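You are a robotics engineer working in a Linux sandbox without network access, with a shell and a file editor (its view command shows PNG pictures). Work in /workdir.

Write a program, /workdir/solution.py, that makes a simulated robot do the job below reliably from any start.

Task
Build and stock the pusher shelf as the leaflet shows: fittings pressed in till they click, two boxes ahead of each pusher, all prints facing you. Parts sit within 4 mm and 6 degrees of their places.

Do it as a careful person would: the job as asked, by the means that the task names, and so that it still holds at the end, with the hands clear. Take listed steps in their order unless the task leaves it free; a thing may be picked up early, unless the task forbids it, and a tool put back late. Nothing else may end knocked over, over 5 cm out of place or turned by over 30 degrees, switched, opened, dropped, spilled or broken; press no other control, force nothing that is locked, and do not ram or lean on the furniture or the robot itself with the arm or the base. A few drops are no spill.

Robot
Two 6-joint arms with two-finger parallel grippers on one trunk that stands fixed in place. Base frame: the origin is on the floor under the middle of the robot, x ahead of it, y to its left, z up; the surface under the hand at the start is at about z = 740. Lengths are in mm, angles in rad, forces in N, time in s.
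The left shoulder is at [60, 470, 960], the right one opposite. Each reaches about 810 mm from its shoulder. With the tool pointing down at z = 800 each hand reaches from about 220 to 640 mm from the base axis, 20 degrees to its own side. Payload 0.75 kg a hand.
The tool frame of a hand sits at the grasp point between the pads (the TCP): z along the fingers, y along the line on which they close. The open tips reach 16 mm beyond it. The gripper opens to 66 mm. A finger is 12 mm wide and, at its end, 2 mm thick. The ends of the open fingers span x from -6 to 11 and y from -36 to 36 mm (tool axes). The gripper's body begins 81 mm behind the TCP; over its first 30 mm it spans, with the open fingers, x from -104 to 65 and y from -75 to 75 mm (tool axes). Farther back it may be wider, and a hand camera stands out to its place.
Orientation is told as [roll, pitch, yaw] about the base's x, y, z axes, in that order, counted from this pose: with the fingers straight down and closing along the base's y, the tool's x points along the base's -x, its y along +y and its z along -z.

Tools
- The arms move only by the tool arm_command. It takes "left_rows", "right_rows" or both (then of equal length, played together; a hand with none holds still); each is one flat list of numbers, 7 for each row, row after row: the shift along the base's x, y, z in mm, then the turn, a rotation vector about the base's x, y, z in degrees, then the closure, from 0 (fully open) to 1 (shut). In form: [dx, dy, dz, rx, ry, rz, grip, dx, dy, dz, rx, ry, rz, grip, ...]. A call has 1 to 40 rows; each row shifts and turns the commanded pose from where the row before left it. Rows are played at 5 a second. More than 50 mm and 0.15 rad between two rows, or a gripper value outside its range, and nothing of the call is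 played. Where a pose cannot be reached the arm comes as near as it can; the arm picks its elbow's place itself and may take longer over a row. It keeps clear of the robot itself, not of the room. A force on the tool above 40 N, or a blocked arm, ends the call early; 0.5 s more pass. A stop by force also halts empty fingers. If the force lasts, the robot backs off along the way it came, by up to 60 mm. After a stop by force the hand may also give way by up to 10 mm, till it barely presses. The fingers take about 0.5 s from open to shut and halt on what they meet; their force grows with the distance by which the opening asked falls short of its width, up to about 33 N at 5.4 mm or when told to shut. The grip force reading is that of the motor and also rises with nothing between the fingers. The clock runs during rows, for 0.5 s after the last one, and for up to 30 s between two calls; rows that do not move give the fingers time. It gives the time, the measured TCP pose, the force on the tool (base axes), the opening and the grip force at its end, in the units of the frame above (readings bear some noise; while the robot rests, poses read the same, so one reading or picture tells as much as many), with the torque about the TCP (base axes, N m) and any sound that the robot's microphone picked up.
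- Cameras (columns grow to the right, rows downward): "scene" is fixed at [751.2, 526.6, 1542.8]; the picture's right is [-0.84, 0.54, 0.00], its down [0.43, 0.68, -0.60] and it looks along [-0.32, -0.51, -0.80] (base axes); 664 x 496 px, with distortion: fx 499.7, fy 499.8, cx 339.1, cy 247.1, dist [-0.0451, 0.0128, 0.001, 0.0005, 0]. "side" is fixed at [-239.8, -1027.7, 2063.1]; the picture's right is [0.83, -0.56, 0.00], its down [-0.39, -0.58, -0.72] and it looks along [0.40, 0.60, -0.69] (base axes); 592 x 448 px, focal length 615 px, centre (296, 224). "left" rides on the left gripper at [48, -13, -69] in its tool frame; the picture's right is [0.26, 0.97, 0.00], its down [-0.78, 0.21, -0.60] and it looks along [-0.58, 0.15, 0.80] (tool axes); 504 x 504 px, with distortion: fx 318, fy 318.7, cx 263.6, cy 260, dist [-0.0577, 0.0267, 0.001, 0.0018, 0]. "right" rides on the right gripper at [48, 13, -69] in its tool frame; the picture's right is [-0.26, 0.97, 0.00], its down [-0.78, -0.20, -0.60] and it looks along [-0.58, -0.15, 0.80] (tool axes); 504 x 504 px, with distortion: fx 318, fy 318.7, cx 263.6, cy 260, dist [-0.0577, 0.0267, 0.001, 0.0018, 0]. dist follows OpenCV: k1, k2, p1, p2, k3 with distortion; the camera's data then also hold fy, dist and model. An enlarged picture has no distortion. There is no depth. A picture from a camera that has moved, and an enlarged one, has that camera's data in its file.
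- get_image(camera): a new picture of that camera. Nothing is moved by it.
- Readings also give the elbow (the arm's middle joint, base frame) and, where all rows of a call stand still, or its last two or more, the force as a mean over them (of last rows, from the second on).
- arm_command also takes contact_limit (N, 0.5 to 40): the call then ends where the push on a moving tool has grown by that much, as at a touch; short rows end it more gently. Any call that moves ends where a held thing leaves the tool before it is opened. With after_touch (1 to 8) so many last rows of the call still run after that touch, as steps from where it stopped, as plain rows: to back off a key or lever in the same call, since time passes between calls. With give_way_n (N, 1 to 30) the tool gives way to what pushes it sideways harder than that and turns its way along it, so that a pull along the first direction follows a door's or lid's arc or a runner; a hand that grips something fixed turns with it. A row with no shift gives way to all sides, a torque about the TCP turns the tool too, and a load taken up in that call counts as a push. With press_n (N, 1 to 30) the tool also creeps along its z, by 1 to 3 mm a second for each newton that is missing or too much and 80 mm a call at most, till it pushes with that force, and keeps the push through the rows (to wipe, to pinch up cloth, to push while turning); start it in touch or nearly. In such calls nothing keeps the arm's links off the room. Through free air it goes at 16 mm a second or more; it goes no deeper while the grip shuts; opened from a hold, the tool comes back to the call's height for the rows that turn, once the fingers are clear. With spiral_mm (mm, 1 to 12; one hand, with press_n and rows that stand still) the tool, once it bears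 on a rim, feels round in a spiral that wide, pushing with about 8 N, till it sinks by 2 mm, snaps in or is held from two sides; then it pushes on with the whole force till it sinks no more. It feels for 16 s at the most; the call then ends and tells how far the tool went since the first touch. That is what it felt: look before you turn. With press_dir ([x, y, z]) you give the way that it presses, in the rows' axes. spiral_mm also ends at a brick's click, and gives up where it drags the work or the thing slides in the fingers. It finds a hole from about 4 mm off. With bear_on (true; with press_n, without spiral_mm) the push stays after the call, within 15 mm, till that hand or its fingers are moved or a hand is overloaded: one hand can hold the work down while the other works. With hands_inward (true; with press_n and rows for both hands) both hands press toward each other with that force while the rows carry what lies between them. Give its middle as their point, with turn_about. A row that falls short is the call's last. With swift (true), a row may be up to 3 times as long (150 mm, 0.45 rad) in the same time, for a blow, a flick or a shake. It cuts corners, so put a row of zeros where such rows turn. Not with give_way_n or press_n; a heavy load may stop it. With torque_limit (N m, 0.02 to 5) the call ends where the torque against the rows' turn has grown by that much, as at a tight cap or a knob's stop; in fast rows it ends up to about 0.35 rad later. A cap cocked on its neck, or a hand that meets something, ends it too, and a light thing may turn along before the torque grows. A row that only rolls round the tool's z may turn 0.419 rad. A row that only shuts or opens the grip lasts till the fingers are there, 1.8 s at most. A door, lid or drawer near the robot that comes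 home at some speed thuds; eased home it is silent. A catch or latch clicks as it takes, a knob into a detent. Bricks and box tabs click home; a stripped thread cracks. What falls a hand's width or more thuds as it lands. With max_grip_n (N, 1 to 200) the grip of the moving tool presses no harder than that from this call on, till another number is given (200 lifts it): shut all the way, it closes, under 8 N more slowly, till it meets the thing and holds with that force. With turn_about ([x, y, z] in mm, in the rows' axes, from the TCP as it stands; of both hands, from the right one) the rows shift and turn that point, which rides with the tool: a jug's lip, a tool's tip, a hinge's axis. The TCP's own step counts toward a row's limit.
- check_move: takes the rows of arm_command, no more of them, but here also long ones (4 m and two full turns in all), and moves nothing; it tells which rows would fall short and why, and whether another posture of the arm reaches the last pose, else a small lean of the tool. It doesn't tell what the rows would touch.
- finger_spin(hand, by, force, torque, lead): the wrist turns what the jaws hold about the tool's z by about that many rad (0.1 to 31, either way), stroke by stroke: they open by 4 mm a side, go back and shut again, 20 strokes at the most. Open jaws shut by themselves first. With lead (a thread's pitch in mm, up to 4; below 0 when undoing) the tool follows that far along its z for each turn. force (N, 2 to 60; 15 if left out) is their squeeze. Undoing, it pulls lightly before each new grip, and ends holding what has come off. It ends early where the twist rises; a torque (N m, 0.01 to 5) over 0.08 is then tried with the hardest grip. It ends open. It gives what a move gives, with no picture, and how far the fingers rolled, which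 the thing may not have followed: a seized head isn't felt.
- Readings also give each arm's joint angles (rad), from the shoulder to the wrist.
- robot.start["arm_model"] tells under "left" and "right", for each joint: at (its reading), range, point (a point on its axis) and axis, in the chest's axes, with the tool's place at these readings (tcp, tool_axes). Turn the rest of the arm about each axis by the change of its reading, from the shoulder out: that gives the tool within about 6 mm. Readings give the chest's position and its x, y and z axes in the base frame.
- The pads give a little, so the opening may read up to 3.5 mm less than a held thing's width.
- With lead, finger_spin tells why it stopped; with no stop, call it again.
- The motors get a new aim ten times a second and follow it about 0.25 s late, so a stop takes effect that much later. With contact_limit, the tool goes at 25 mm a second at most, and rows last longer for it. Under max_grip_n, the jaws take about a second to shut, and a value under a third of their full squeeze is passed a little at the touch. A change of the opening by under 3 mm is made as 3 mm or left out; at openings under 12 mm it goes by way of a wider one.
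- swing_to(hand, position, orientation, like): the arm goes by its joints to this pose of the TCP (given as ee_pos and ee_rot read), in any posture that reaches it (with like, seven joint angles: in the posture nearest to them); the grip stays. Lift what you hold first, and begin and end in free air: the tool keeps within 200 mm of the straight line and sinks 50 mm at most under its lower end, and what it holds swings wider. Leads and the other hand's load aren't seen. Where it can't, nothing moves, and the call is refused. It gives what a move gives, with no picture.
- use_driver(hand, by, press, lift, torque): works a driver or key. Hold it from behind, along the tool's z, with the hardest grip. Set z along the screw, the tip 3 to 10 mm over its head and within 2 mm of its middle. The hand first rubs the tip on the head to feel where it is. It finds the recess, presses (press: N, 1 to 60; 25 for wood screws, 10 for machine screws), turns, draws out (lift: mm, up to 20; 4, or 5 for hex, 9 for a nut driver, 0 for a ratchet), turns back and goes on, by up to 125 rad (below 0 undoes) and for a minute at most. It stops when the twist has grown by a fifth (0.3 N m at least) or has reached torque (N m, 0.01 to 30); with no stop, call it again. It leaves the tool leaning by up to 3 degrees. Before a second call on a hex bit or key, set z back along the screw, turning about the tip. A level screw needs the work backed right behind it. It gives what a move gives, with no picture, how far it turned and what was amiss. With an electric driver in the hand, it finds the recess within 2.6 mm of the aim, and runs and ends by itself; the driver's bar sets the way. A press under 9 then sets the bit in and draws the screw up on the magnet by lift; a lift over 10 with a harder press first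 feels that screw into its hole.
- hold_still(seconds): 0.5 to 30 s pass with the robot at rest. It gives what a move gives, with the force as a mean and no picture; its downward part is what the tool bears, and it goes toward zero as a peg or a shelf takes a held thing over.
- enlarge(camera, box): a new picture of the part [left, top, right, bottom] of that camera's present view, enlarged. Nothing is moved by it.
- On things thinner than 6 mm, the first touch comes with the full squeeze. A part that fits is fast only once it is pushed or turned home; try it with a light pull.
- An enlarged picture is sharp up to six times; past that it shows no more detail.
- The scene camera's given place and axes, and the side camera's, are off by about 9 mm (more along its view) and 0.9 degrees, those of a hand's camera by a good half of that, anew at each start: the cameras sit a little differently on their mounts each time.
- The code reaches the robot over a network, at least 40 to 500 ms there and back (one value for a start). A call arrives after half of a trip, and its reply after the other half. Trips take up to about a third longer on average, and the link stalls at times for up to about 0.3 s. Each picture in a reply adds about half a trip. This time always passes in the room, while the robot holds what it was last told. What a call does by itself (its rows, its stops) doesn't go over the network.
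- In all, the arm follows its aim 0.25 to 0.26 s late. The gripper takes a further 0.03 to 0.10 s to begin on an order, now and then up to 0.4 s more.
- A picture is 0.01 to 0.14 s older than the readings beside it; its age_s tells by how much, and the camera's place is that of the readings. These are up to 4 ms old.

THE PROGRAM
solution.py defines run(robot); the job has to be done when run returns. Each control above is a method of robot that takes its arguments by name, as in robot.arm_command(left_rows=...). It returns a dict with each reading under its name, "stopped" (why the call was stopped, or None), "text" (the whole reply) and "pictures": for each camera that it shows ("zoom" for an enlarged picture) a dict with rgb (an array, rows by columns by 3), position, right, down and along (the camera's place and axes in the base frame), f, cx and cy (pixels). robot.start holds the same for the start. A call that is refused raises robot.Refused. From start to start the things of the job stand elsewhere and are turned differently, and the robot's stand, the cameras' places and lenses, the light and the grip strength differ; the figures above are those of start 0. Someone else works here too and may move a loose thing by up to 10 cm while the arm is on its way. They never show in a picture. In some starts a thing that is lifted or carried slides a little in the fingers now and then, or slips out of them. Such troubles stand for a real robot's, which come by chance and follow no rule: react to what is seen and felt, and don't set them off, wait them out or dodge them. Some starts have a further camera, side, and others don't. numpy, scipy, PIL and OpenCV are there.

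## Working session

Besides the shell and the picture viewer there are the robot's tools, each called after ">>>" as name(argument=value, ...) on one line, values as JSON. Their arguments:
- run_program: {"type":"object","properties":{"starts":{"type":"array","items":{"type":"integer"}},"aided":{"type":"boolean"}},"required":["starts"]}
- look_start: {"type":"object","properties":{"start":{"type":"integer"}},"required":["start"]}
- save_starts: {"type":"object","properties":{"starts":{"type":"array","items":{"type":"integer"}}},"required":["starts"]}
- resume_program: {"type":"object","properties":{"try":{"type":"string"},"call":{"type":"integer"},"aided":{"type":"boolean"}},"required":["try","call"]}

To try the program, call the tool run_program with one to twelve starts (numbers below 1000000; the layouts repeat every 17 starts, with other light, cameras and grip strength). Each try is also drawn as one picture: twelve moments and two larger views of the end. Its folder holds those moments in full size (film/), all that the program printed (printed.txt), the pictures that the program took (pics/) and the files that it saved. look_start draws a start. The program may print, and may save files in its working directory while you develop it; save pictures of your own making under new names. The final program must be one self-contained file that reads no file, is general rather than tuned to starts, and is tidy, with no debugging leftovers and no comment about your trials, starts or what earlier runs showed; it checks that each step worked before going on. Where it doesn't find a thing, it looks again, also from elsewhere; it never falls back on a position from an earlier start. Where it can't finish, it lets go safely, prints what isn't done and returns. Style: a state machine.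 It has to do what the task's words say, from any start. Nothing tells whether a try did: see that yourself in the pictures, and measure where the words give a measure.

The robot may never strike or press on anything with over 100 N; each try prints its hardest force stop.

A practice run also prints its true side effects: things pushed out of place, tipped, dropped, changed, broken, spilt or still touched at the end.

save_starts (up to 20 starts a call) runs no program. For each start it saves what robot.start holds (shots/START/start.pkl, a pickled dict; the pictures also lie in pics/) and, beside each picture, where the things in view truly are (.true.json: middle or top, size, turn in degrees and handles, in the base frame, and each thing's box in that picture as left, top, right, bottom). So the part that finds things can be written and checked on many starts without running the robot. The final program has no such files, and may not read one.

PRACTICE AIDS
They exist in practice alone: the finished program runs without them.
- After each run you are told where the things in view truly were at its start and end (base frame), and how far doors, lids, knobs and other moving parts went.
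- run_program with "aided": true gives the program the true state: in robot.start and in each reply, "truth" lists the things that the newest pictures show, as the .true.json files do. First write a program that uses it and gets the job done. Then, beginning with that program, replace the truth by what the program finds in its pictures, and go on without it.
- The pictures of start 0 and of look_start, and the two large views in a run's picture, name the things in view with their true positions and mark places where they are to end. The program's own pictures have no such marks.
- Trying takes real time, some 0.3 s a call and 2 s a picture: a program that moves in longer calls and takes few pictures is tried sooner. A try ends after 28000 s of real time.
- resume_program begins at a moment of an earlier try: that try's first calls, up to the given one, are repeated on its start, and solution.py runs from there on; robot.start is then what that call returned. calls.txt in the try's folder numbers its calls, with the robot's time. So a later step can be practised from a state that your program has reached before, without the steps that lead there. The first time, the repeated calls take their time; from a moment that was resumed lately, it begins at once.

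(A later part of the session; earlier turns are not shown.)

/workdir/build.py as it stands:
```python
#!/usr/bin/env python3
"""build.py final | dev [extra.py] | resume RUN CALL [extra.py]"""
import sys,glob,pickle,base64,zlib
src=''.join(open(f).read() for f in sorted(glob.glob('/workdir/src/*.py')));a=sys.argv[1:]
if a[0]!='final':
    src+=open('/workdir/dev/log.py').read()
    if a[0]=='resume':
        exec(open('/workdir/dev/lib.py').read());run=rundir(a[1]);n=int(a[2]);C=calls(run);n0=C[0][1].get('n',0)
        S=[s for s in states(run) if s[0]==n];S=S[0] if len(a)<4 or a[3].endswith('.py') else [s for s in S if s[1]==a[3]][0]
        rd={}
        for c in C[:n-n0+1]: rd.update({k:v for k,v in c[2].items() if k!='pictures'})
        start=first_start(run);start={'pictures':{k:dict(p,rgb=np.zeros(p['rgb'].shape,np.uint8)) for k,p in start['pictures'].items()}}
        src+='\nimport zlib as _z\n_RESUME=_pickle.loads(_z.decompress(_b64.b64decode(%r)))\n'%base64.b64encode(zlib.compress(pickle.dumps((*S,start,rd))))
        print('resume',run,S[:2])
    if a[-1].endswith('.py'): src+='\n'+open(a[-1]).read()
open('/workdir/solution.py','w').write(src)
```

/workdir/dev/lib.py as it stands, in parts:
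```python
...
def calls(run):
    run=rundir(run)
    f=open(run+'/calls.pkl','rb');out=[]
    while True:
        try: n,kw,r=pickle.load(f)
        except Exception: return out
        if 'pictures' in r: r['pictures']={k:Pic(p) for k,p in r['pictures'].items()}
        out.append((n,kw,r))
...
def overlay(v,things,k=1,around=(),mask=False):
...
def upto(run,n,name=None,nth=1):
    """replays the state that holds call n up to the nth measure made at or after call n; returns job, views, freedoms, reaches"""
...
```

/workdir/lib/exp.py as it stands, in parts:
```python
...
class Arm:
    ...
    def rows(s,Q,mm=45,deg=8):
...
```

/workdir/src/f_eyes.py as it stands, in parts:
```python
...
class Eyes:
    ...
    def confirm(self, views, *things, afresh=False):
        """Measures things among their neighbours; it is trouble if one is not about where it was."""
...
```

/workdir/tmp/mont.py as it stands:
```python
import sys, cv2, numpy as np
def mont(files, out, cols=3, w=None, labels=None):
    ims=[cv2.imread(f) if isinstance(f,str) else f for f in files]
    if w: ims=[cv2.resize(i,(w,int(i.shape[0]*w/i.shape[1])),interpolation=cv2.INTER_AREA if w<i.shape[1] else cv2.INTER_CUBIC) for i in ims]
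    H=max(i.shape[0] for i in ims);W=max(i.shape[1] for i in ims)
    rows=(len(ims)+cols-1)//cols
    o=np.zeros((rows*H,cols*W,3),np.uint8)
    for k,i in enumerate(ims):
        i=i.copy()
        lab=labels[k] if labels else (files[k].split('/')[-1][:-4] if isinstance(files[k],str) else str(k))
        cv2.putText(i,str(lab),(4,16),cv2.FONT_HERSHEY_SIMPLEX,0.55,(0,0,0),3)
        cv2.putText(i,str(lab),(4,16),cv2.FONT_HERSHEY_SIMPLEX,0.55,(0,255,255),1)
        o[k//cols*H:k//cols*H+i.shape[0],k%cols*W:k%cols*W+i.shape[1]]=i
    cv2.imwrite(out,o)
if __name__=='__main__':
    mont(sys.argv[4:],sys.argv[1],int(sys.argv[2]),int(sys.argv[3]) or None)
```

>>> run_program(starts=[0,1,2,3,4,6,9,13])

```text
start 0: the simulator could not run this start; take another

start 1: the program ran to its end; ended at 1130 s after 594 calls; force stops 1, the hardest at 40 N; side effects: none; picture: runs/045_start1/film.png
truly, at the start (base frame, mm): pusher shelf deck middle [503.0, 118.0, 748.0], turned -88.0 degrees; eye cream box middle [415.0, 391.0, 781.0], turned 82.0 degrees; eye cream box middle [410.0, -163.0, 781.0], turned 177.0 degrees; neck cream box middle [308.0, 331.0, 781.0], turned 152.0 degrees; neck cream box middle [291.0, -79.0, 781.0], turned -126.0 degrees; hand cream box middle [626.0, 361.0, 781.0], turned 167.0 degrees; hand cream box middle [398.0, -114.0, 781.0], turned 2.0 degrees; price strip middle [331.0, 148.0, 764.0], turned -92.0 degrees; lane divider middle [597.0, 297.0, 762.0], turned -91.0 degrees; lane divider middle [644.0, 133.0, 745.0], turned 4.0 degrees; lane divider middle [636.0, 480.0, 745.0], turned 80.0 degrees; lane divider middle [318.0, 461.0, 745.0], turned 54.0 degrees; front fence middle [371.0, 146.0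, 771.0], turned -92.0 degrees; pusher track middle [534.0, -51.0, 750.0], turned -98.0 degrees; pusher track middle [586.0, -121.0, 750.0], turned 84.0 degrees; pusher track middle [567.0, -235.0, 751.0], turned -126.0 degrees
truly, at the end (base frame, mm): pusher shelf deck middle [494.0, -129.0, 748.0], turned -90.0 degrees; eye cream box middle [415.0, 391.0, 781.0], turned 82.0 degrees; eye cream box middle [423.0, -269.0, 781.0], turned -2.0 degrees; neck cream box middle [308.0, 331.0, 781.0], turned 152.0 degrees; neck cream box middle [291.0, -79.0, 781.0], turned -126.0 degrees; hand cream box middle [626.0, 361.0, 781.0], turned 167.0 degrees; hand cream box middle [355.0, -80.0, 781.0], turned 71.0 degrees; price strip middle [331.0, 148.0, 764.0], turned -92.0 degrees; lane divider middle [597.0, 297.0, 762.0], turned -91.0 degrees; lane divider middle [644.0, 133.0, 745.0], turned 4.0 degrees; lane divider middle [636.0, 480.0, 745.0], turned 80.0 degrees; lane divider middle [318.0, 461.0, 745.0], turned 53.0 degrees; front fence middle [371.0, 146.0, 771.0], turned -92.0 degrees; pusher track middle [503.0, -115.0, 762.0], turned -90.0 degrees; pusher track middle [503.0, -171.0, 762.0], turned -90.0 degrees; pusher track middle [503.0, -59.0, 762.0], turned -90.0 degrees
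Trouble: the right track does not go in
Trouble: the right track does not go in
Trouble: the right track does not go in
Trouble: the right track does not go in
Trouble: the right track does not go in
Trouble: the right track does not go in
The right track is in.
The middle track is in.
The left track is in.
Trouble: the left arm was stopped: stopped in row 1 (left hand): the force on the tool passed its limit at 40 N (the readings are from after the stop); the commanded pose is now the measured one
Not done: divider 1, divider 2, divider 3, divider 4, fence, first teal box, second teal box, first purple box, second purple box, first orange box, second orange box, price strip, flag

start 2: the program ran to its end; ended at 2156 s after 1057 calls; force stops 0; side effects: none; picture: runs/045_start2/film.png
truly, at the start (base frame, mm): pusher shelf deck middle [564.0, -88.0, 748.0], turned -179.0 degrees; eye cream box middle [689.0, 229.0, 781.0], turned 90.0 degrees; eye cream box middle [490.0, -354.0, 781.0], turned 37.0 degrees; neck cream box middle [329.0, 235.0, 781.0], turned -15.0 degrees; neck cream box middle [366.0, -291.0, 781.0], turned -84.0 degrees; hand cream box middle [431.0, 305.0, 781.0], turned 48.0 degrees; hand cream box middle [304.0, -256.0, 781.0], turned 12.0 degrees; price strip middle [347.0, -53.0, 764.0], turned -96.0 degrees; lane divider middle [598.0, 121.0, 762.0], turned -97.0 degrees; lane divider middle [345.0, 141.0, 745.0], turned 87.0 degrees; lane divider middle [628.0, 76.0, 762.0], turned -92.0 degrees; lane divider middle [473.0, 214.0, 762.0], turned -88.0 degrees; front fence middle [387.0, -57.0, 771.0], turned -96.0 degrees; pusher track middle [375.0, -406.0, 750.0], turned -64.0 degrees; pusher track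 middle [518.0, -258.0, 750.0], turned 124.0 degrees; pusher track middle [652.0, -305.0, 750.0], turned 18.0 degrees
truly, at the end (base frame, mm): pusher shelf deck middle [511.0, -136.0, 748.0], turned -88.0 degrees; eye cream box middle [455.0, -69.0, 801.0], turned -88.0 degrees; eye cream box middle [483.0, -66.0, 801.0], turned -88.0 degrees; neck cream box middle [457.0, -124.0, 801.0], turned -88.0 degrees; neck cream box middle [485.0, -121.0, 801.0], turned -88.0 degrees; hand cream box middle [459.0, -181.0, 801.0], turned -88.0 degrees; hand cream box middle [487.0, -180.0, 801.0], turned -88.0 degrees; price strip middle [430.0, -125.0, 764.0], turned -88.0 degrees; lane divider middle [520.0, -150.0, 773.0], turned -88.0 degrees; lane divider middle [516.0, -38.0, 773.0], turned 92.0 degrees; lane divider middle [518.0, -94.0, 773.0], turned 92.0 degrees; lane divider middle [522.0, -206.0, 773.0], turned 92.0 degrees; front fence middle [441.0, -125.0, 773.0], turned -88.0 degrees; pusher track middle [519.0, -122.0, 762.0], turned -88.0 degrees; pusher track middle [521.0, -178.0, 762.0], turned -88.0 degrees; pusher track middle [517.0, -66.0, 762.0], turned -88.0 degrees
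Trouble: the right arm cannot reach that far
Trouble: the right arm cannot reach that far
Trouble: the right track does not go in
The right track is in.
The middle track is in.
The left track is in.
The divider 4 is in.
The divider 1 is in.
The divider 3 is in.
The divider 2 is in.
The fence is in.
The first teal box is in.
The second teal box is in.
The first purple box is in.
The second purple box is in.
The first orange box is in.
The second orange box is in.
Trouble: the price strip does not go in
Trouble: the price strip does not go in
The price strip is in.
The flag is in.
The shelf is built and stocked.

start 3: the program ran to its end; ended at 423 s after 234 calls; force stops 0; side effects: none; picture: runs/045_start3/film.png
truly, at the start (base frame, mm): pusher shelf deck middle [551.0, 65.0, 748.0], turned -159.0 degrees; eye cream box middle [345.0, 322.0, 781.0], turned 14.0 degrees; eye cream box middle [269.0, -154.0, 781.0], turned 86.0 degrees; neck cream box middle [277.0, 317.0, 781.0], turned -56.0 degrees; neck cream box middle [318.0, -169.0, 781.0], turned 103.0 degrees; hand cream box middle [282.0, 235.0, 781.0], turned 168.0 degrees; hand cream box middle [270.0, -21.0, 781.0], turned -78.0 degrees; price strip middle [321.0, 55.0, 764.0], turned -90.0 degrees; lane divider middle [570.0, 233.0, 745.0], turned -87.0 degrees; lane divider middle [580.0, 380.0, 745.0], turned 103.0 degrees; lane divider middle [531.0, 287.0, 762.0], turned -90.0 degrees; lane divider middle [455.0, 318.0, 747.0], turned -96.0 degrees; front fence middle [361.0, 55.0, 771.0], turned -90.0 degrees; pusher track middle [497.0, -149.0, 750.0], turned 89.0 degrees; pusher track middle [593.0, -333.0, 751.0], turned 177.0 degrees; pusher track middle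 [457.0, -327.0, 750.0], turned 97.0 degrees
truly, at the end (base frame, mm): pusher shelf deck middle [522.0, 19.0, 748.0], turned -140.0 degrees; eye cream box middle [345.0, 322.0, 781.0], turned 14.0 degrees; eye cream box middle [269.0, -154.0, 781.0], turned 86.0 degrees; neck cream box middle [277.0, 317.0, 781.0], turned -56.0 degrees; neck cream box middle [318.0, -169.0, 781.0], turned 103.0 degrees; hand cream box middle [282.0, 235.0, 781.0], turned 168.0 degrees; hand cream box middle [270.0, -21.0, 781.0], turned -78.0 degrees; price strip middle [321.0, 55.0, 764.0], turned -90.0 degrees; lane divider middle [570.0, 233.0, 745.0], turned -87.0 degrees; lane divider middle [580.0, 380.0, 745.0], turned 103.0 degrees; lane divider middle [531.0, 287.0, 762.0], turned -90.0 degrees; lane divider middle [455.0, 318.0, 747.0], turned -96.0 degrees; front fence middle [361.0, 55.0, 771.0], turned -90.0 degrees; pusher track middle [397.0, -265.0, 750.0], turned 92.0 degrees; pusher track middle [593.0, -333.0, 751.0], turned 177.0 degrees; pusher track middle [457.0, -327.0, 750.0], turned 97.0 degrees
Trouble: the left arm was stopped: stopped in row 7 (left hand): the held thing left the tool; the commanded pose is now the measured one
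Trouble: the left arm was stopped: stopped in row 7 (left hand): the held thing left the tool; the commanded pose is now the measured one
Trouble: the left arm was stopped: stopped in row 7 (left hand): the held thing left the tool; the commanded pose is now the measured one
Trouble: the left arm was stopped: stopped in row 7 (left hand): the held thing left the tool; the commanded pose is now the measured one
Trouble: the left arm was stopped: stopped in row 3 (left hand): the held thing left the tool; the commanded pose is now the measured one
Trouble: the left arm was stopped: stopped in row 7 (left hand): the held thing left the tool; the commanded pose is now the measured one
Trouble: the left arm was stopped: stopped in row 7 (left hand): the held thing left the tool; the commanded pose is now the measured one
Not done: left track, middle track, right track, divider 1, divider 2, divider 3, divider 4, fence, first teal box, second teal box, first purple box, second purple box, first orange box, second orange box, price strip, flag

start 4: the program ran to its end; ended at 492 s after 232 calls; force stops 0; side effects: none; picture: runs/045_start4/film.png
truly, at the start (base frame, mm): pusher shelf deck middle [564.0, -68.0, 748.0], turned -93.0 degrees; eye cream box middle [314.0, 235.0, 781.0], turned 94.0 degrees; eye cream box middle [295.0, -350.0, 781.0], turned 99.0 degrees; neck cream box middle [438.0, 301.0, 781.0], turned -83.0 degrees; neck cream box middle [367.0, -356.0, 781.0], turned 80.0 degrees; hand cream box middle [518.0, 307.0, 781.0], turned 13.0 degrees; hand cream box middle [328.0, -230.0, 781.0], turned 49.0 degrees; price strip middle [364.0, -16.0, 764.0], turned -83.0 degrees; lane divider middle [408.0, 187.0, 745.0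], turned 6.0 degrees; lane divider middle [561.0, 117.0, 762.0], turned -77.0 degrees; lane divider middle [636.0, 254.0, 745.0], turned -2.0 degrees; lane divider middle [525.0, 216.0, 762.0], turned -95.0 degrees; front fence middle [404.0, -11.0, 771.0], turned -83.0 degrees; pusher track middle [495.0, -227.0, 750.0], turned -91.0 degrees; pusher track middle [633.0, -321.0, 750.0], turned 135.0 degrees; pusher track middle [465.0, -427.0, 751.0], turned 160.0 degrees
truly, at the end (base frame, mm): pusher shelf deck middle [555.0, -176.0, 748.0], turned -91.0 degrees; eye cream box middle [314.0, 235.0, 781.0], turned 94.0 degrees; eye cream box middle [295.0, -350.0, 781.0], turned 99.0 degrees; neck cream box middle [438.0, 301.0, 781.0], turned -83.0 degrees; neck cream box middle [367.0, -356.0, 781.0], turned 80.0 degrees; hand cream box middle [518.0, 307.0, 781.0], turned 13.0 degrees; hand cream box middle [328.0, -230.0, 781.0], turned 49.0 degrees; price strip middle [474.0, -162.0, 764.0], turned -91.0 degrees; lane divider middle [408.0, 187.0, 745.0], turned 6.0 degrees; lane divider middle [561.0, 117.0, 762.0], turned -77.0 degrees; lane divider middle [636.0, 254.0, 745.0], turned -2.0 degrees; lane divider middle [525.0, 216.0, 762.0], turned -95.0 degrees; front fence middle [403.0, -12.0, 771.0], turned -83.0 degrees; pusher track middle [296.0, -109.0, 750.0], turned 0.0 degrees; pusher track middle [565.0, -389.0, 751.0], turned -180.0 degrees; pusher track middle [465.0, -427.0, 751.0], turned 160.0 degrees
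Trouble: the price strip does not click
Trouble: the left hand has missed the strip
Not done: price strip

start 6: the program ran to its end; ended at 1905 s after 1055 calls; force stops 0; side effects: push flag is still touched; picture: runs/045_start6/film.png
truly, at the start (base frame, mm): pusher shelf deck middle [560.0, 14.0, 748.0], turned -88.0 degrees; eye cream box middle [300.0, 296.0, 781.0], turned -141.0 degrees; eye cream box middle [420.0, -205.0, 781.0], turned -93.0 degrees; neck cream box middle [411.0, 285.0, 781.0], turned -31.0 degrees; neck cream box middle [377.0, -276.0, 781.0], turned 145.0 degrees; hand cream box middle [554.0, 402.0, 781.0], turned -21.0 degrees; hand cream box middle [323.0, -190.0, 781.0], turned 148.0 degrees; price strip middle [295.0, 102.0, 764.0], turned -81.0 degrees; lane divider middle [625.0, 241.0, 745.0], turned 1.0 degrees; lane divider middle [463.0, 217.0, 762.0], turned -86.0 degrees; lane divider middle [423.0, 59.0, 745.0], turned 176.0 degrees; lane divider middle [425.0, 353.0, 762.0], turned -89.0 degrees; front fence middle [334.0, 108.0, 771.0], turned -81.0 degrees; pusher track middle [584.0, -155.0, 750.0], turned -86.0 degrees; pusher track middle [548.0, -224.0, 750.0], turned -86.0 degrees; pusher track middle [491.0, -323.0, 751.0], turned 42.0 degrees
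truly, at the end (base frame, mm): pusher shelf deck middle [541.0, -165.0, 748.0], turned -89.0 degrees; eye cream box middle [487.0, -97.0, 801.0], turned -89.0 degrees; eye cream box middle [514.0, -94.0, 801.0], turned -89.0 degrees; neck cream box middle [488.0, -153.0, 801.0], turned -89.0 degrees; neck cream box middle [516.0, -153.0, 801.0], turned -89.0 degrees; hand cream box middle [489.0, -207.0, 801.0], turned -89.0 degrees; hand cream box middle [517.0, -208.0, 801.0], turned -89.0 degrees; price strip middle [462.0, -145.0, 769.0], turned -89.0 degrees; lane divider middle [549.0, -123.0, 773.0], turned 91.0 degrees; lane divider middle [550.0, -179.0, 773.0], turned 91.0 degrees; lane divider middle [547.0, -67.0, 773.0], turned -89.0 degrees; lane divider middle [552.0, -235.0, 773.0], turned 92.0 degrees; front fence middle [472.0, -153.0, 773.0], turned -89.0 degrees; pusher track middle [549.0, -151.0, 762.0], turned -89.0 degrees; pusher track middle [551.0, -207.0, 762.0], turned -89.0 degrees; pusher track middle [548.0, -95.0, 762.0], turned -89.0 degrees
The right track is in.
The middle track is in.
The left track is in.
The divider 4 is in.
The divider 3 is in.
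The divider 1 is in.
The divider 2 is in.
Trouble: the fence does not go in
The fence is in.
The first teal box is in.
The second teal box is in.
The first purple box is in.
The second purple box is in.
The first orange box is in.
The second orange box is in.
Trouble: the price strip does not go in
Trouble: the price strip does not go in
Trouble: the price strip does not go in
Trouble: the price strip does not go in
Trouble: the strip is not where it was
The price strip is in.
Trouble: the flag does not go in
Trouble: the flag is not where it was
Trouble: the flag is not where it was
Trouble: the flag is not where it was
Trouble: the flag is not where it was
Not done: flag

start 9: the program ran to its end; ended at 283 s after 142 calls; force stops 0; side effects: push track0 is still touched; picture: runs/045_start9/film.png
truly, at the start (base frame, mm): pusher shelf deck middle [557.0, 64.0, 748.0], turned -90.0 degrees; eye cream box middle [384.0, 266.0, 781.0], turned 158.0 degrees; eye cream box middle [331.0, -122.0, 781.0], turned -8.0 degrees; neck cream box middle [341.0, 389.0, 781.0], turned -113.0 degrees; neck cream box middle [457.0, -234.0, 781.0], turned 101.0 degrees; hand cream box middle [315.0, 108.0, 781.0], turned -103.0 degrees; hand cream box middle [437.0, -101.0, 781.0], turned 79.0 degrees; price strip middle [365.0, 113.0, 764.0], turned -89.0 degrees; lane divider middle [657.0, 249.0, 745.0], turned 117.0 degrees; lane divider middle [491.0, 287.0, 745.0], turned 175.0 degrees; lane divider middle [684.0, 390.0, 745.0], turned -15.0 degrees; lane divider middle [509.0, 408.0, 745.0], turned 80.0 degrees; front fence middle [405.0, 113.0, 771.0], turned -89.0 degrees; pusher track middle [615.0, -91.0, 750.0], turned -86.0 degrees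; pusher track middle [643.0, -167.0, 750.0], turned -92.0 degrees; pusher track middle [575.0, -279.0, 751.0], turned -40.0 degrees
truly, at the end (base frame, mm): pusher shelf deck middle [557.0, 64.0, 748.0], turned -90.0 degrees; eye cream box middle [384.0, 266.0, 781.0], turned 158.0 degrees; eye cream box middle [331.0, -122.0, 781.0], turned -8.0 degrees; neck cream box middle [341.0, 389.0, 781.0], turned -113.0 degrees; neck cream box middle [457.0, -234.0, 781.0], turned 101.0 degrees; hand cream box middle [315.0, 108.0, 781.0], turned -103.0 degrees; hand cream box middle [437.0, -101.0, 781.0], turned 79.0 degrees; price strip middle [365.0, 113.0, 764.0], turned -89.0 degrees; lane divider middle [657.0, 249.0, 745.0], turned 117.0 degrees; lane divider middle [491.0, 287.0, 745.0], turned 175.0 degrees; lane divider middle [684.0, 390.0, 745.0], turned -15.0 degrees; lane divider middle [509.0, 408.0, 745.0], turned 80.0 degrees; front fence middle [405.0, 113.0, 771.0], turned -89.0 degrees; pusher track middle [379.0, -245.0, 751.0], turned 0.0 degrees; pusher track middle [643.0, -167.0, 750.0], turned -92.0 degrees; pusher track middle [575.0, -279.0, 751.0], turned -40.0 degrees
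Trouble: the track does not get down to the table
Trouble: the track does not get down to the table
Trouble: the track does not get down to the table
Trouble: the track does not get down to the table
Trouble: the track does not get down to the table
Trouble: the track does not get down to the table
Trouble: the track does not get down to the table
Trouble: the track does not get down to the table
Trouble: the track does not get down to the table
Trouble: the track does not get down to the table
Trouble: the track does not get down to the table
Not done: left track, middle track, right track, divider 1, divider 2, divider 3, divider 4, fence, first teal box, second teal box, first purple box, second purple box, first orange box, second orange box, price strip, flag

start 13: the program ran to its end; ended at 316 s after 177 calls; force stops 0; side effects: none; picture: runs/045_start13/film.png
truly, at the start (base frame, mm): pusher shelf deck middle [525.0, 28.0, 748.0], turned -90.0 degrees; eye cream box middle [394.0, 300.0, 781.0], turned -17.0 degrees; eye cream box middle [477.0, -146.0, 781.0], turned 49.0 degrees; neck cream box middle [330.0, 379.0, 781.0], turned -11.0 degrees; neck cream box middle [346.0, -163.0, 781.0], turned -122.0 degrees; hand cream box middle [400.0, 377.0, 781.0], turned 6.0 degrees; hand cream box middle [370.0, -253.0, 781.0], turned -92.0 degrees; price strip middle [286.0, 49.0, 764.0], turned -91.0 degrees; lane divider middle [592.0, 191.0, 762.0], turned -72.0 degrees; lane divider middle [347.0, 208.0, 745.0], turned 111.0 degrees; lane divider middle [517.0, 286.0, 762.0], turned -113.0 degrees; lane divider middle [722.0, 341.0, 745.0], turned -80.0 degrees; front fence middle [326.0, 48.0, 771.0], turned -91.0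 degrees; pusher track middle [590.0, -153.0, 750.0], turned 84.0 degrees; pusher track middle [578.0, -227.0, 750.0], turned -89.0 degrees; pusher track middle [473.0, -310.0, 750.0], turned -67.0 degrees
truly, at the end (base frame, mm): pusher shelf deck middle [480.0, -76.0, 748.0], turned -90.0 degrees; eye cream box middle [394.0, 300.0, 781.0], turned -17.0 degrees; eye cream box middle [438.0, -250.0, 781.0], turned -1.0 degrees; neck cream box middle [330.0, 379.0, 781.0], turned -11.0 degrees; neck cream box middle [346.0, -163.0, 781.0], turned -122.0 degrees; hand cream box middle [400.0, 377.0, 781.0], turned 6.0 degrees; hand cream box middle [370.0, -253.0, 781.0], turned -92.0 degrees; price strip middle [287.0, 48.0, 764.0], turned -91.0 degrees; lane divider middle [592.0, 191.0, 762.0], turned -72.0 degrees; lane divider middle [347.0, 208.0, 745.0], turned 111.0 degrees; lane divider middle [517.0, 286.0, 762.0], turned -113.0 degrees; lane divider middle [722.0, 341.0, 745.0], turned -80.0 degrees; front fence middle [327.0, 47.0, 771.0], turned -91.0 degrees; pusher track middle [548.0, -205.0, 750.0], turned 90.0 degrees; pusher track middle [577.0, -235.0, 750.0], turned -90.0 degrees; pusher track middle [473.0, -310.0, 750.0], turned -67.0 degrees
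Trouble: the track is not where it was
Trouble: the price strip does not go in
Not done: price strip
```

```bash
cd /workdir; export OMP_NUM_THREADS=1 OPENBLAS_NUM_THREADS=1; for s in 4 13 9; do echo == $s; python3 dev/brief.py 045_start$s 0 999 1 | tail -22 | cut -c1-420; done; cp solution.py tmp/sol045.py; ./build.py final; cp solution.py tmp/final_045.py
```

```text
== 4
 14:survey
[64 t=117] reach track None score 35 [(right, 30, 0)] h0 h1
 71:pick 72 take width 28.8 tip [502.4 -227.2 744.6]
 73:set_down h1
[82 t=187] reach track None score 28 [(right, 30, 8)] h0 h3
 91:pick 92 take width 28.8 tip [639.9 -321.5 743.7]
 93:set_down h1
[101 t=222] reach deck None score 14 [(right, 41, 15)] h0 h1
 108:slide_deck
[123 t=261] reach strip price strip score 33 [(right, 3, 8)] h1 h0
 131:pick 132 take width 1.9 tip [372.9 -18.4 772.5]
 133:insert S[-0.3 1 36 3.5 -4.4 -0.5]
 137:fit_in h2 S[1.5 0.8 12.3 0.1 -0.2 -0.6] h3 S[-0.3 -0.2 14 -1.9 0.4 0.2] h0 S[0.3 0.1 13.8 0.2 0.1 0.1] P8@35.3 P6@31.8 P12@31.4 P15@31.4 P20@31.4 P25@31.3 P29@31.3 P33@31.2 P36@31.1 S[1.4 0.5 -4.3 1.7 -2.4 0.5]
 166:press_home h0 P9@43.3 P14@43.2 P19@43.3 P24@43.3 P29@43.3 P32@43.3 P37@43.3 !!press_home the price strip does not click
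 180:recover
 181:search
[219 t=453] reach strip price strip score 19 [(left, 36, 90), (right, 3, 8)] h0 h3
 228:pick !!pick the left hand has missed the strip
 229:recover
 231:park
 232:report
END 232 491.7
== 13

 0:calibrate
 14:survey
[64 t=107] reach teal None score 35 [(right, 28, 0)] h0 h0
 71:pick 72 take width 26.3 tip [471.5 -144 804.6]
 73:set_down h1
[81 t=132] reach track None score 26 [(right, 30, 8)] !!reach the track is not where it was
 86:recover
 88:search
[96 t=168] reach deck None score 10 [(right, 36.5, 8)] h0 h0
 102:slide_deck
[117 t=199] reach strip price strip score 33 [(right, 3, 8)] h1 h1
 126:pick 127 take width 1.7 tip [279.8 55.5 773.3]
 128:insert S[0.4 -8.7 42.2 1.2 -0.5 -2.2]
 132:fit_in h3 S[-3.2 0.3 14.1 -1.8 1.3 1] h2 S[0.5 -0.6 14.9 0.6 0.1 0] P18@41.1 P23@41.0 P28@40.9 P22@34.0 P26@33.9 P30@33.7 P35@33.6 P36@33.0 S[2.3 -0.4 5.3 -1 -1.2 0.3] P14@33.2 P17@33.1 P20@33.0 P24@32.8 P28@32.7 P32@32.4 P36@32.2 S[-0.9 1.7 5.9 1.1 -2.2 0.4] !!fit_in the price strip does not go in
 166:recover
 167:set_down h1
 176:park
 177:report
END 177 315.5
== 9
 81:recover
 82:set_down h2 !!set_down the track does not get down to the table
 88:recover
 89:set_down h0 !!set_down the track does not get down to the table
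 93:recover
 94:set_down h1 !!set_down the track does not get down to the table
 99:recover
 100:set_down h0 !!set_down the track does not get down to the table
 104:recover
 105:set_down h2 !!set_down the track does not get down to the table
 111:recover
 112:set_down h2 !!set_down the track does not get down to the table
 118:recover
 119:set_down h1 !!set_down the track does not get down to the table
 124:recover
 125:set_down h2 !!set_down the track does not get down to the table
 131:recover
 132:set_down h1 !!set_down the track does not get down to the table
 137:recover
 138:set_down h0 !!set_down the track does not get down to the table
 142:report
END 142 282.4
```

```bash
cd /workdir; export OMP_NUM_THREADS=1 OPENBLAS_NUM_THREADS=1; ls runs/045_start0 2>/dev/null; sed -n 1,24p runs/045_start9/log.txt | cut -c1-200 | tail -4; python3 dev/brief.py 045_start9 60 95 2 | cut -c1-260; cat dev/moves.py; python3 dev/moves.py 045_start9 74 90
```

```text
calls.pkl
log.txt
pics
printed.txt
solution.py
states.pkl
     leaflet [859.9  63.7 868.8] -90 
     offsets [array([-0.2, -0.1, -0.6,  0. , -1.2,  4.1]), array([ 0. ,  0.3, -0.9, -0.5, -1.7, -0.8])] cpu 91
[64 t=130] choose 
[64 t=130] reach track None score 15 at [609.3 -91.7 755.8] legs [('right', 30, 30)]

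[64 t=130] reach track None score 15 [(right, 30, 30)]
   try 79 [-2.4 -1.4 0] try 71 [6.4 -0.4 0] try 63 [-6.8 -1.7 0] 67 measure tr78 de67 tr57 d=[0 0.5 0 0 0 -0.1] drift [-1 0 0 10 5 2] 0.1s
   69 measure tr58 tr54 d=[0.4 -0.9 0 0 0 0.4] drift [1 1 1 1 5 -1] 0.0s h2[0.2 0.8 1] h1[0.7 0.5 1.5]
 73:pick 74 take width 28.9 tip [607.9 -94.2 744.4]
 75:set_down
   try 38 [0.3 1.9 1.4] try 29 [0 0 0] try 36 [1.2 -2.3 3.6] 77 measure tr37 te39 pu64 d=[-0.4 0 2.2 2.3 0.1 -0.2] drift [0 1 1 0 1 1] hand [-4.4 -0.9 -3.6 1.7 -4 -0.4] 0.1s h2[-0.2 -0.9 -0.9] !!set_down the track does not get down to the table
 81:recover
 82:set_down
   try 36 [1.3 0.7 4.8] try 33 [1.1 0.4 1.7] try 25 [0 0 0] 84 measure tr36 te24 pu64 d=[-0.4 0.1 -0.2 0 0 -0.1] drift [0 0 0 0 1 0] hand [-5.7 -1.4 -6.8 2.5 -7.7 0.2] 0.1s h2[-1.3 0.9 -1.1] !!set_down the track does not get down to the table
 88:recover
 89:set_down
   try 40 [1.2 1.1 3.6] try 26 [0 0 0] try 25 [0 0 0] 91 measure tr38 te24 pu62 d=[0.1 -0.2 0.2 0 -0.1 0] drift [0 0 0 0 0 0] hand [-7 -2.1 -9.3 3.5 -11.8 0.9] 0.1s h0[0.9 -0.6 -1.2] !!set_down the track does not get down to the table
 93:recover
 94:set_down
exec(open('/workdir/dev/lib.py').read())
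run,a,b=sys.argv[1],int(sys.argv[2]),int(sys.argv[3])
job,st=job_at(run,a)
arm=job.builder;op=Arm.play;oh=Arm.home_in;G=[None]
def play(s,path,stride):
    q=s.joints;op(s,path,stride)
    if a<=s.link.robot.n<=b:
        e=G[0] and difference(s.tool@shift(*G[0][1]),G[0][0]@shift(*G[0][1]))*[1,1,1,57,57,57]
        print(s.link.robot.n,'cmd',((path[-1]-q)*1e3).round().astype(int),'got',((s.joints-q)*1e3).round().astype(int),'' if e is None else e.round(1),'F',s.reading('contact_force').round().astype(int),'z %.1f'%(s.tool[2,3]-740))
    if s.link.robot.n>b: print(s.joints);raise SystemExit
def hi(s,goal,point=TIP,*x,**k):
    G[0]=goal,point
    if a<=s.link.robot.n<=b: print('home',(difference(s.tool@shift(*point),goal@shift(*point))*[1,1,1,57,57,57]).round(1))
    r=oh(s,goal,point,*x,**k);G[0]=None;return r
Arm.play=play;Arm.home_in=hi
try: st()
except Trouble as e: print(e)
75 cmd [ -3 -93  -3  28  71 -44] got [  0 -74  -9  31  73 -43]  F [ 4  5 -3] z 65.6
```

```bash
cd /workdir; export OMP_NUM_THREADS=1 OPENBLAS_NUM_THREADS=1; python3 dev/brief.py 045_start0 0 2000 0 | tail -12 | cut -c1-300; tail -3 runs/045_start0/log.txt | cut -c1-200; cat runs/045_start0/printed.txt | tail; ls -la --time-style=full-iso runs/045_start*/log.txt; cat > tmp/t.py <<'E'
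exec(open('/workdir/dev/lib.py').read())
job,views,fr,re=upto('045_start9',77,'set_down')
t=job.plan.thing
a=overlay(views[0],[t],1);
job.eyes.confirm(views,t,afresh=True)
cv2.imwrite('tmp/a.png',np.hstack([overlay(views[0],[],1),a,overlay(views[0],[t],1)]))
E
python3 tmp/t.py
```

```text
 0:calibrate 14:survey
[0 t=0] calibrate 
[14 t=21] survey 
-rw-r--r-- 1 agent agent    37 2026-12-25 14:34:44.923824701 +0000 runs/045_start0/log.txt
-rw-r--r-- 1 agent agent 31937 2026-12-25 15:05:14.463891570 +0000 runs/045_start1/log.txt
-rw-r--r-- 1 agent agent  7596 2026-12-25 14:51:11.571860763 +0000 runs/045_start13/log.txt
-rw-r--r-- 1 agent agent 56978 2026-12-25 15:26:02.111937170 +0000 runs/045_start2/log.txt
-rw-r--r-- 1 agent agent 10779 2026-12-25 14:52:19.059863229 +0000 runs/045_start3/log.txt
-rw-r--r-- 1 agent agent 12275 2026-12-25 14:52:21.583863322 +0000 runs/045_start4/log.txt
-rw-r--r-- 1 agent agent 60813 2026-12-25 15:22:50.903930182 +0000 runs/045_start6/log.txt
-rw-r--r-- 1 agent agent  5364 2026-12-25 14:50:08.983858475 +0000 runs/045_start9/log.txt
```

View /workdir/tmp/a.png

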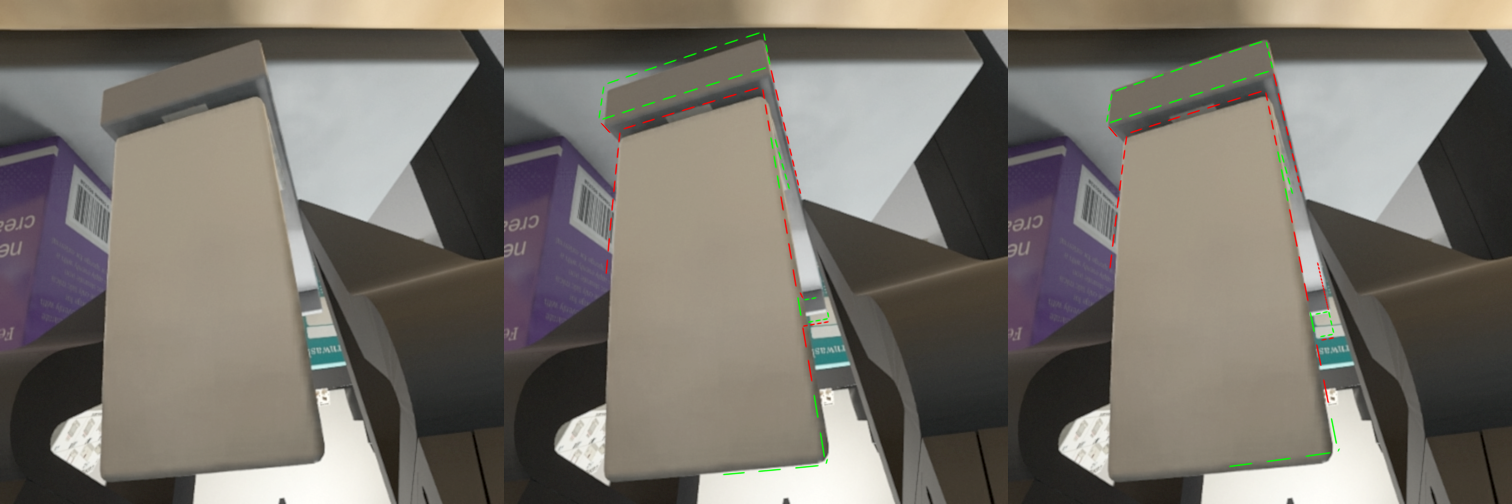

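```bash
cd /workdir; export OMP_NUM_THREADS=1 OPENBLAS_NUM_THREADS=1; python3 dev/brief.py 045_start1 190 999 1 | cut -c1-420
```

```text
[210 t=375] reach track right track score 34 [(right, 30, 0)] h0 h3
 219:pick 220 take width 28.9 tip [274 -214.6 743.8]
 221:insert S[2.6 -3.3 19.2 -0.4 -0.3 -1]
 227:fit_in h1 S[0.1 -0.2 7.7 -0.1 0.1 0.3] P13@16.8 P15@16.8 P20@16.8 P27@16.7 S[0 0.7 2.8 0.6 -0.1 0.1] P10@17.5 P15@17.4 P20@17.4 P24@17.3 S[-0.4 -0.6 2.9 1.4 0.5 0] !!fit_in the right track does not go in
 247:recover
 248:insert S[-4 -5.9 12.9 0.9 -0.6 1.8]
 253:fit_in h3 S[-0.2 0.9 6.3 0.2 0.2 0.2] h1 P12@17.6 P17@17.5 P21@17.5 P26@17.4 S[0.2 -0.5 3.3 0.8 0.6 0] P14@17.3 P19@17.2 P23@17.2 P29@17.1 S[-0.3 -0.2 3.2 1.3 1.1 0.2] !!fit_in the right track does not go in
 276:recover
 277:insert S[6.4 1.4 14 -0.9 -0.5 -0.2]
 281:fit_in h3 S[0.5 -1.5 6.5 0 0.4 -0.2] h3 P10@17.1 P14@17.0 P20@16.9 P24@16.8 P30@16.8 S[-0.4 0 3.1 0 0.6 0] P12@18.4 P16@18.4 P18@18.4 P26@18.3 S[0.5 -6.4 4.4 1.9 1.9 -0.3] !!fit_in the right track does not go in
 307:recover
 308:set_down h2
[317 t=604] reach track right track score 34 [(right, 30, 0)] h1 h0
 324:pick 325 take width 28.9 tip [342.5 -198.2 745]
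 326:insert S[-8 0.4 27.3 2 0 1]
 330:fit_in h3 S[-2.3 1.6 10.6 2.2 0 0.4] h3 S[-0.2 2.2 8.4 3 -0.8 0.9] h0 S[-0.3 -0.3 8 3.2 -0.9 0.5] h3 P23@20.7 P28@20.6 S[-0.3 -1.2 6.9 3.1 -0.6 0] P13@20.6 P17@20.6 P23@20.6 P27@20.5 S[0.4 -3 4 2.2 -0.2 -0.2] !!fit_in the right track does not go in
 363:recover
 364:insert S[6.2 6.9 13.3 -0.9 -1.1 -0.1]
 368:fit_in h3 S[0.3 -0.6 7.4 1 -0.3 -0.2] P14@18.0 P19@18.0 P24@17.9 P26@17.9 S[-0.4 0 3.9 1.3 0.2 0.1] P9@17.8 P14@17.8 P19@17.7 P23@17.7 P28@17.5 S[-0.8 -0.4 3.8 2.1 2.4 0.9] !!fit_in the right track does not go in
 391:recover
 392:insert S[5.1 -0.8 15.2 0.1 -0.8 -0.9]
 397:fit_in h3 S[1.6 -0.1 7.5 0.4 0 0.2] h3 P16@18.4 P21@18.3 P27@18.2 S[0.7 -0.4 4.6 0.4 0.2 0.1] P14@17.8 P18@17.7 P22@17.7 P28@17.6 S[-0.8 0.2 3.9 2.1 2.1 1.1] !!fit_in the right track does not go in
 421:recover
 422:set_down h2
[431 t=833] reach track right track score 35 [(right, 30, 0)] h0 h0
 438:pick 439 take width 28.9 tip [272.2 -222.7 743.7]
 440:insert S[1.4 -2.6 21 0 -1.1 -0.1]
 444:fit_in h1 S[0.9 1.3 8 0.7 -0.4 0] h1 P15@16.4 P18@16.5 P24@16.5 S[-0.4 -0.1 2.6 0.3 -0.2 0.1]
 459:press_home h0 P12@22.2 P15@22.0 SNAP P18@21.2
[469 t=902] reach track middle track score 34 [(right, 30, 0)] h1 h0
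 476:pick 477 take width 28.9 tip [329.7 -229.9 744.2]
 478:insert S[0.4 0.1 17.5 0.2 -0.7 0.3]
 482:fit_in h3 S[0.6 0.6 9.3 0.4 -0.3 -0.1] P11@17.6 P14@17.6 P16@17.6 P21@17.6 P29@17.5 S[0.4 -0.2 1.9 0.8 -0.4 0.1]
 500:press_home h0 P11@22.2 P16@22.0 SNAP P18@21.2
[510 t=978] reach track left track score 14 [(right, 3.5, 0)] h1 h0
 518:pick 519 take width 2.9 tip [610 -280.6 786.5]
 520:insert S[3.8 0.6 20.3 -0.7 -1.4 0.9]
 524:fit_in h3 S[2.2 -1.8 8.2 -0.2 -0.6 0.1] h3 P7@59.1 P12@59.1 P16@59.1 P19@59.2 P26@59.2 S[0.4 -0.3 1.2 0.9 -0.5 0.2]
 545:press_home h1 P8@22.6 P13@22.3 SNAP P16@21.6
[555 t=1063] reach deck None score 18 [(right, 41, 0)] h1 h0
 562:slide_deck
[577 t=1096] reach divider divider 1 score 16 [(left, 44, 90), (right, 2.4, 23)] h2 h3
 588:pick !!pick the left arm was stopped: stopped in row 1 (left hand)
 589:recover
 592:park
 594:report
END 594 1129.8
```

```bash
cd /workdir; export OMP_NUM_THREADS=1 OPENBLAS_NUM_THREADS=1; python3 dev/brief.py 045_start1 555 999 2 | cut -c1-250 | tail -12; cat > dev/raw.py <<'E'
exec(open('/workdir/dev/lib.py').read())
C=calls(sys.argv[1]);n0=C[0][1].get('n',0);np.set_printoptions(precision=1)
for i in range(int(sys.argv[2]),min(int(sys.argv[3])+1,n0+len(C))):
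    n,kw,r=C[i-n0]
    if n!='arm_command': print(i,n,kw.get('camera'));continue
    s='left' if 'left_rows' in kw else 'right';rows=np.array(kw[s+'_rows']).reshape(-1,7)
    print(i,s[0],len(rows),rows[:,:6].sum(0),'g%.2f'%rows[-1,6],'pos',np.array(r[s+'_ee_pos']),'F',np.array(r[s+'_contact_force']),'w',r[s+'_width'],(r['stopped'] or '')[:70],r.get('heard') or '',{k:v for k,v in kw.items() if 'rows' not in k} or '')
E
python3 dev/raw.py 045_start1 580 592; python3 dev/brief.py 045_start3 60 130 1 | cut -c1-250;  python3 dev/raw.py 045_start3 88 104
```

```text
   569 measure de71 st16 or69 tr74 tr71 tr70 d=[0.2 -0.1 0 0 0 -0.1] drift [0 0 1 1 5 -1] 0.2s
   571 measure de70 st27 or71 tr73 tr71 tr71 d=[-0.2 -0.6 0 0 0 0.1] drift [-1 -1 1 1 7 -3] 0.2s
   573 measure de71 st15 or70 fl0 tr79 tr71 tr74 d=[0.5 -0.6 0 0 0 0] drift [-1 0 1 0 6 0] 0.2s
   try 74 [-1.4 -0.3 0] try 22 [0 0 0] try 21 [0 0 0] try 31 [-2.3 0.6 0] try 13 [0 0 0] try 74 [10.1 0.4 0] try 74 [-13.8 -0.8 0] 577 measure de73 st28 or70 fl58 tr70 tr68 d=[1 -0.7 0 0 0 -0.1] drift [-
[577 t=1096] reach divider divider 1 score 16 [(left, 44, 90), (right, 2.4, 23)]
   try 79 [-0.2 0.4 0] try 61 [3.5 -2.7 0] try 78 [8.3 -6.3 0] 580 measure di78 pu73 te84 d=[-1 -0.3 0 0 0 0.1] drift [0 -2 -1 2 3 0] 0.0s
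   582 measure di82 te84 d=[-0.5 0.2 0 0 0 0.1] drift [0 1 0 3 2 0] 0.0s h2[0.7 -1.2 0.7] h3[-2.7 0.2 -3.5]
 588:pick !!pick the left arm was stopped: stopped in row 1 (left hand)
 589:recover
 592:park
 594:report
END 594 1129.8
580 get_image left
581 l 5 [ -2.5  -1.6 -48.9  -0.6   0.1  -0.8] g0.09 pos [363.6 426.9 774.9] F [0.7 0.  1.6] w 60.1   
582 get_image left
583 l 2 [-1.3  1.5 -1.7  0.6  0.7  0.4] g0.09 pos [359.7 428.2 772.2] F [-1.6 -0.3  1.3] w 60.1   
584 l 2 [ 1.4 -0.2 -0.  -0.1 -0.4  0. ] g0.09 pos [360.7 429.4 771.8] F [-0.3  0.6  1.5] w 60.1   
585 l 4 [ -0.3  -1.5 -19.4  -0.8  -0.5  -0.5] g0.09 pos [362.9 426.8 755.8] F [-2.5 -0.6 11.4] w 59.8   
586 l 2 [-0.8  0.9 -1.8  0.3  0.3  0.3] g0.09 pos [362.9 426.9 755.8] F [-1.2 -0.6 13.9] w 59.7   
587 l 2 [-0.9  0.2 -1.5  0.1  0.3 -0. ] g0.09 pos [363.1 427.  755.6] F [-4.6 -1.1 19.8] w 59.4   
588 l 2 [-1.   0.4 -1.5  0.2  0.4  0.1] g0.09 pos [363.4 427.4 755.9] F [-3.5 -0.6 21.4] w 60.3   
589 l 1 [0. 0. 0. 0. 0. 0.] g1.00 pos [363.8 427.8 756.1] F [1.1 0.3 0.7] w 52.6 stopped in row 1 (left hand): the force on the tool passed its limit a  
590 l 1 [0. 0. 0. 0. 0. 0.] g0.05 pos [362.8 428.5 756. ] F [-0.7  1.4 -0.7] w 62.7   
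591 r 1 [0. 0. 0. 0. 0. 0.] g0.06 pos [ 496.3 -112.3  845.3] F [3.8 3.3 0.4] w 62.0   
592 l 7 [10.7  0.  78.5  0.2 -2.3 -0. ] g0.05 pos [370.3 428.2 828. ] F [-0.4 -0.2 -3.6] w 62.7   

[64 t=107] reach track None score 33 [(right, 30, 0)] h0 h0
 70:pick 71 take width 28.8 tip [504.6 -160.4 743.4]
 72:set_down h1
[80 t=136] reach deck None score 7 [(left, 41, 30)] h1 h0
 87:slide_deck !!slide_deck the left arm was stopped: stopped in row 7 (left
 97:recover
 100:search
[108 t=185] reach deck None score 7 [(left, 41, 38)] h0 h0
 114:slide_deck !!slide_deck the left arm was stopped: stopped in row 7 (left
 118:recover
 121:search
[129 t=224] reach deck None score 7 [(left, 41, 38)]
88 l 1 [0. 0. 0. 0. 0. 0.] g1.00 pos [557.5  94.4 765.1] F [-9.6  5.7  3.6] w 40.9   
89 l 5 [ -7.5 -20.   -1.8   0.1  -0.1   0.7] g1.00 pos [560.2  91.7 764.4] F [-10.7  13.5   8.6] w 40.9   
90 get_image left
91 l 7 [-18.9 -35.6  -2.   -0.5  -0.1   0.4] g1.00 pos [562.7  74.1 763.7] F [-5.1 14.   7.8] w 40.9   
92 get_image left
93 l 7 [-23.  -17.1  -2.2   1.5   0.4   8.1] g1.00 pos [549.4  55.8 762.4] F [11.1  3.9  4.8] w 41.2   
94 get_image left
95 l 6 [-9.5  1.1 -2.1  2.   0.4 11.2] g1.00 pos [536.6  50.3 762.2] F [10.1  3.3  4. ] w 42.0   
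96 get_image left
97 l 7 [ 3.9  7.2 -1.4  1.8 -1.2 15.1] g1.00 pos [520.9  33.5 767.2] F [ 2.3 -2.5  0. ] w 0.0 stopped in row 7 (left hand): the held thing left the tool; the comman  
98 l 1 [0. 0. 0. 0. 0. 0.] g0.85 pos [521.3  33.  767.2] F [ 2.9 -3.8 -0.2] w 10.0   
99 r 1 [0. 0. 0. 0. 0. 0.] g0.23 pos [ 396.1 -262.2  841.4] F [-0.8 -0.7  0.9] w 50.9   
100 l 7 [-24.   15.2  75.7  -1.5  -1.5   0. ] g0.85 pos [503.1  52.7 834.5] F [ 4.6 -5.1 -2.1] w 10.0   
101 l 1 [0. 0. 0. 0. 0. 0.] g0.00 pos [501.1  52.  834.3] F [ 5.5 -5.4 -2.3] w 65.8   
102 l 9 [-51.9  67.3 169.7  20.9  13.1 -30.1] g0.00 pos [ 450.2  113.5 1007.8] F [-0.2  0.4 -2.4] w 65.8   
103 get_image left
104 l 14 [ -71.8 -116.4  -70.6   -6.8  -19.8   80. ] g0.00 pos [378.2   0.7 948.7] F [-2.5  6.9 -1. ] w 65.8   
```

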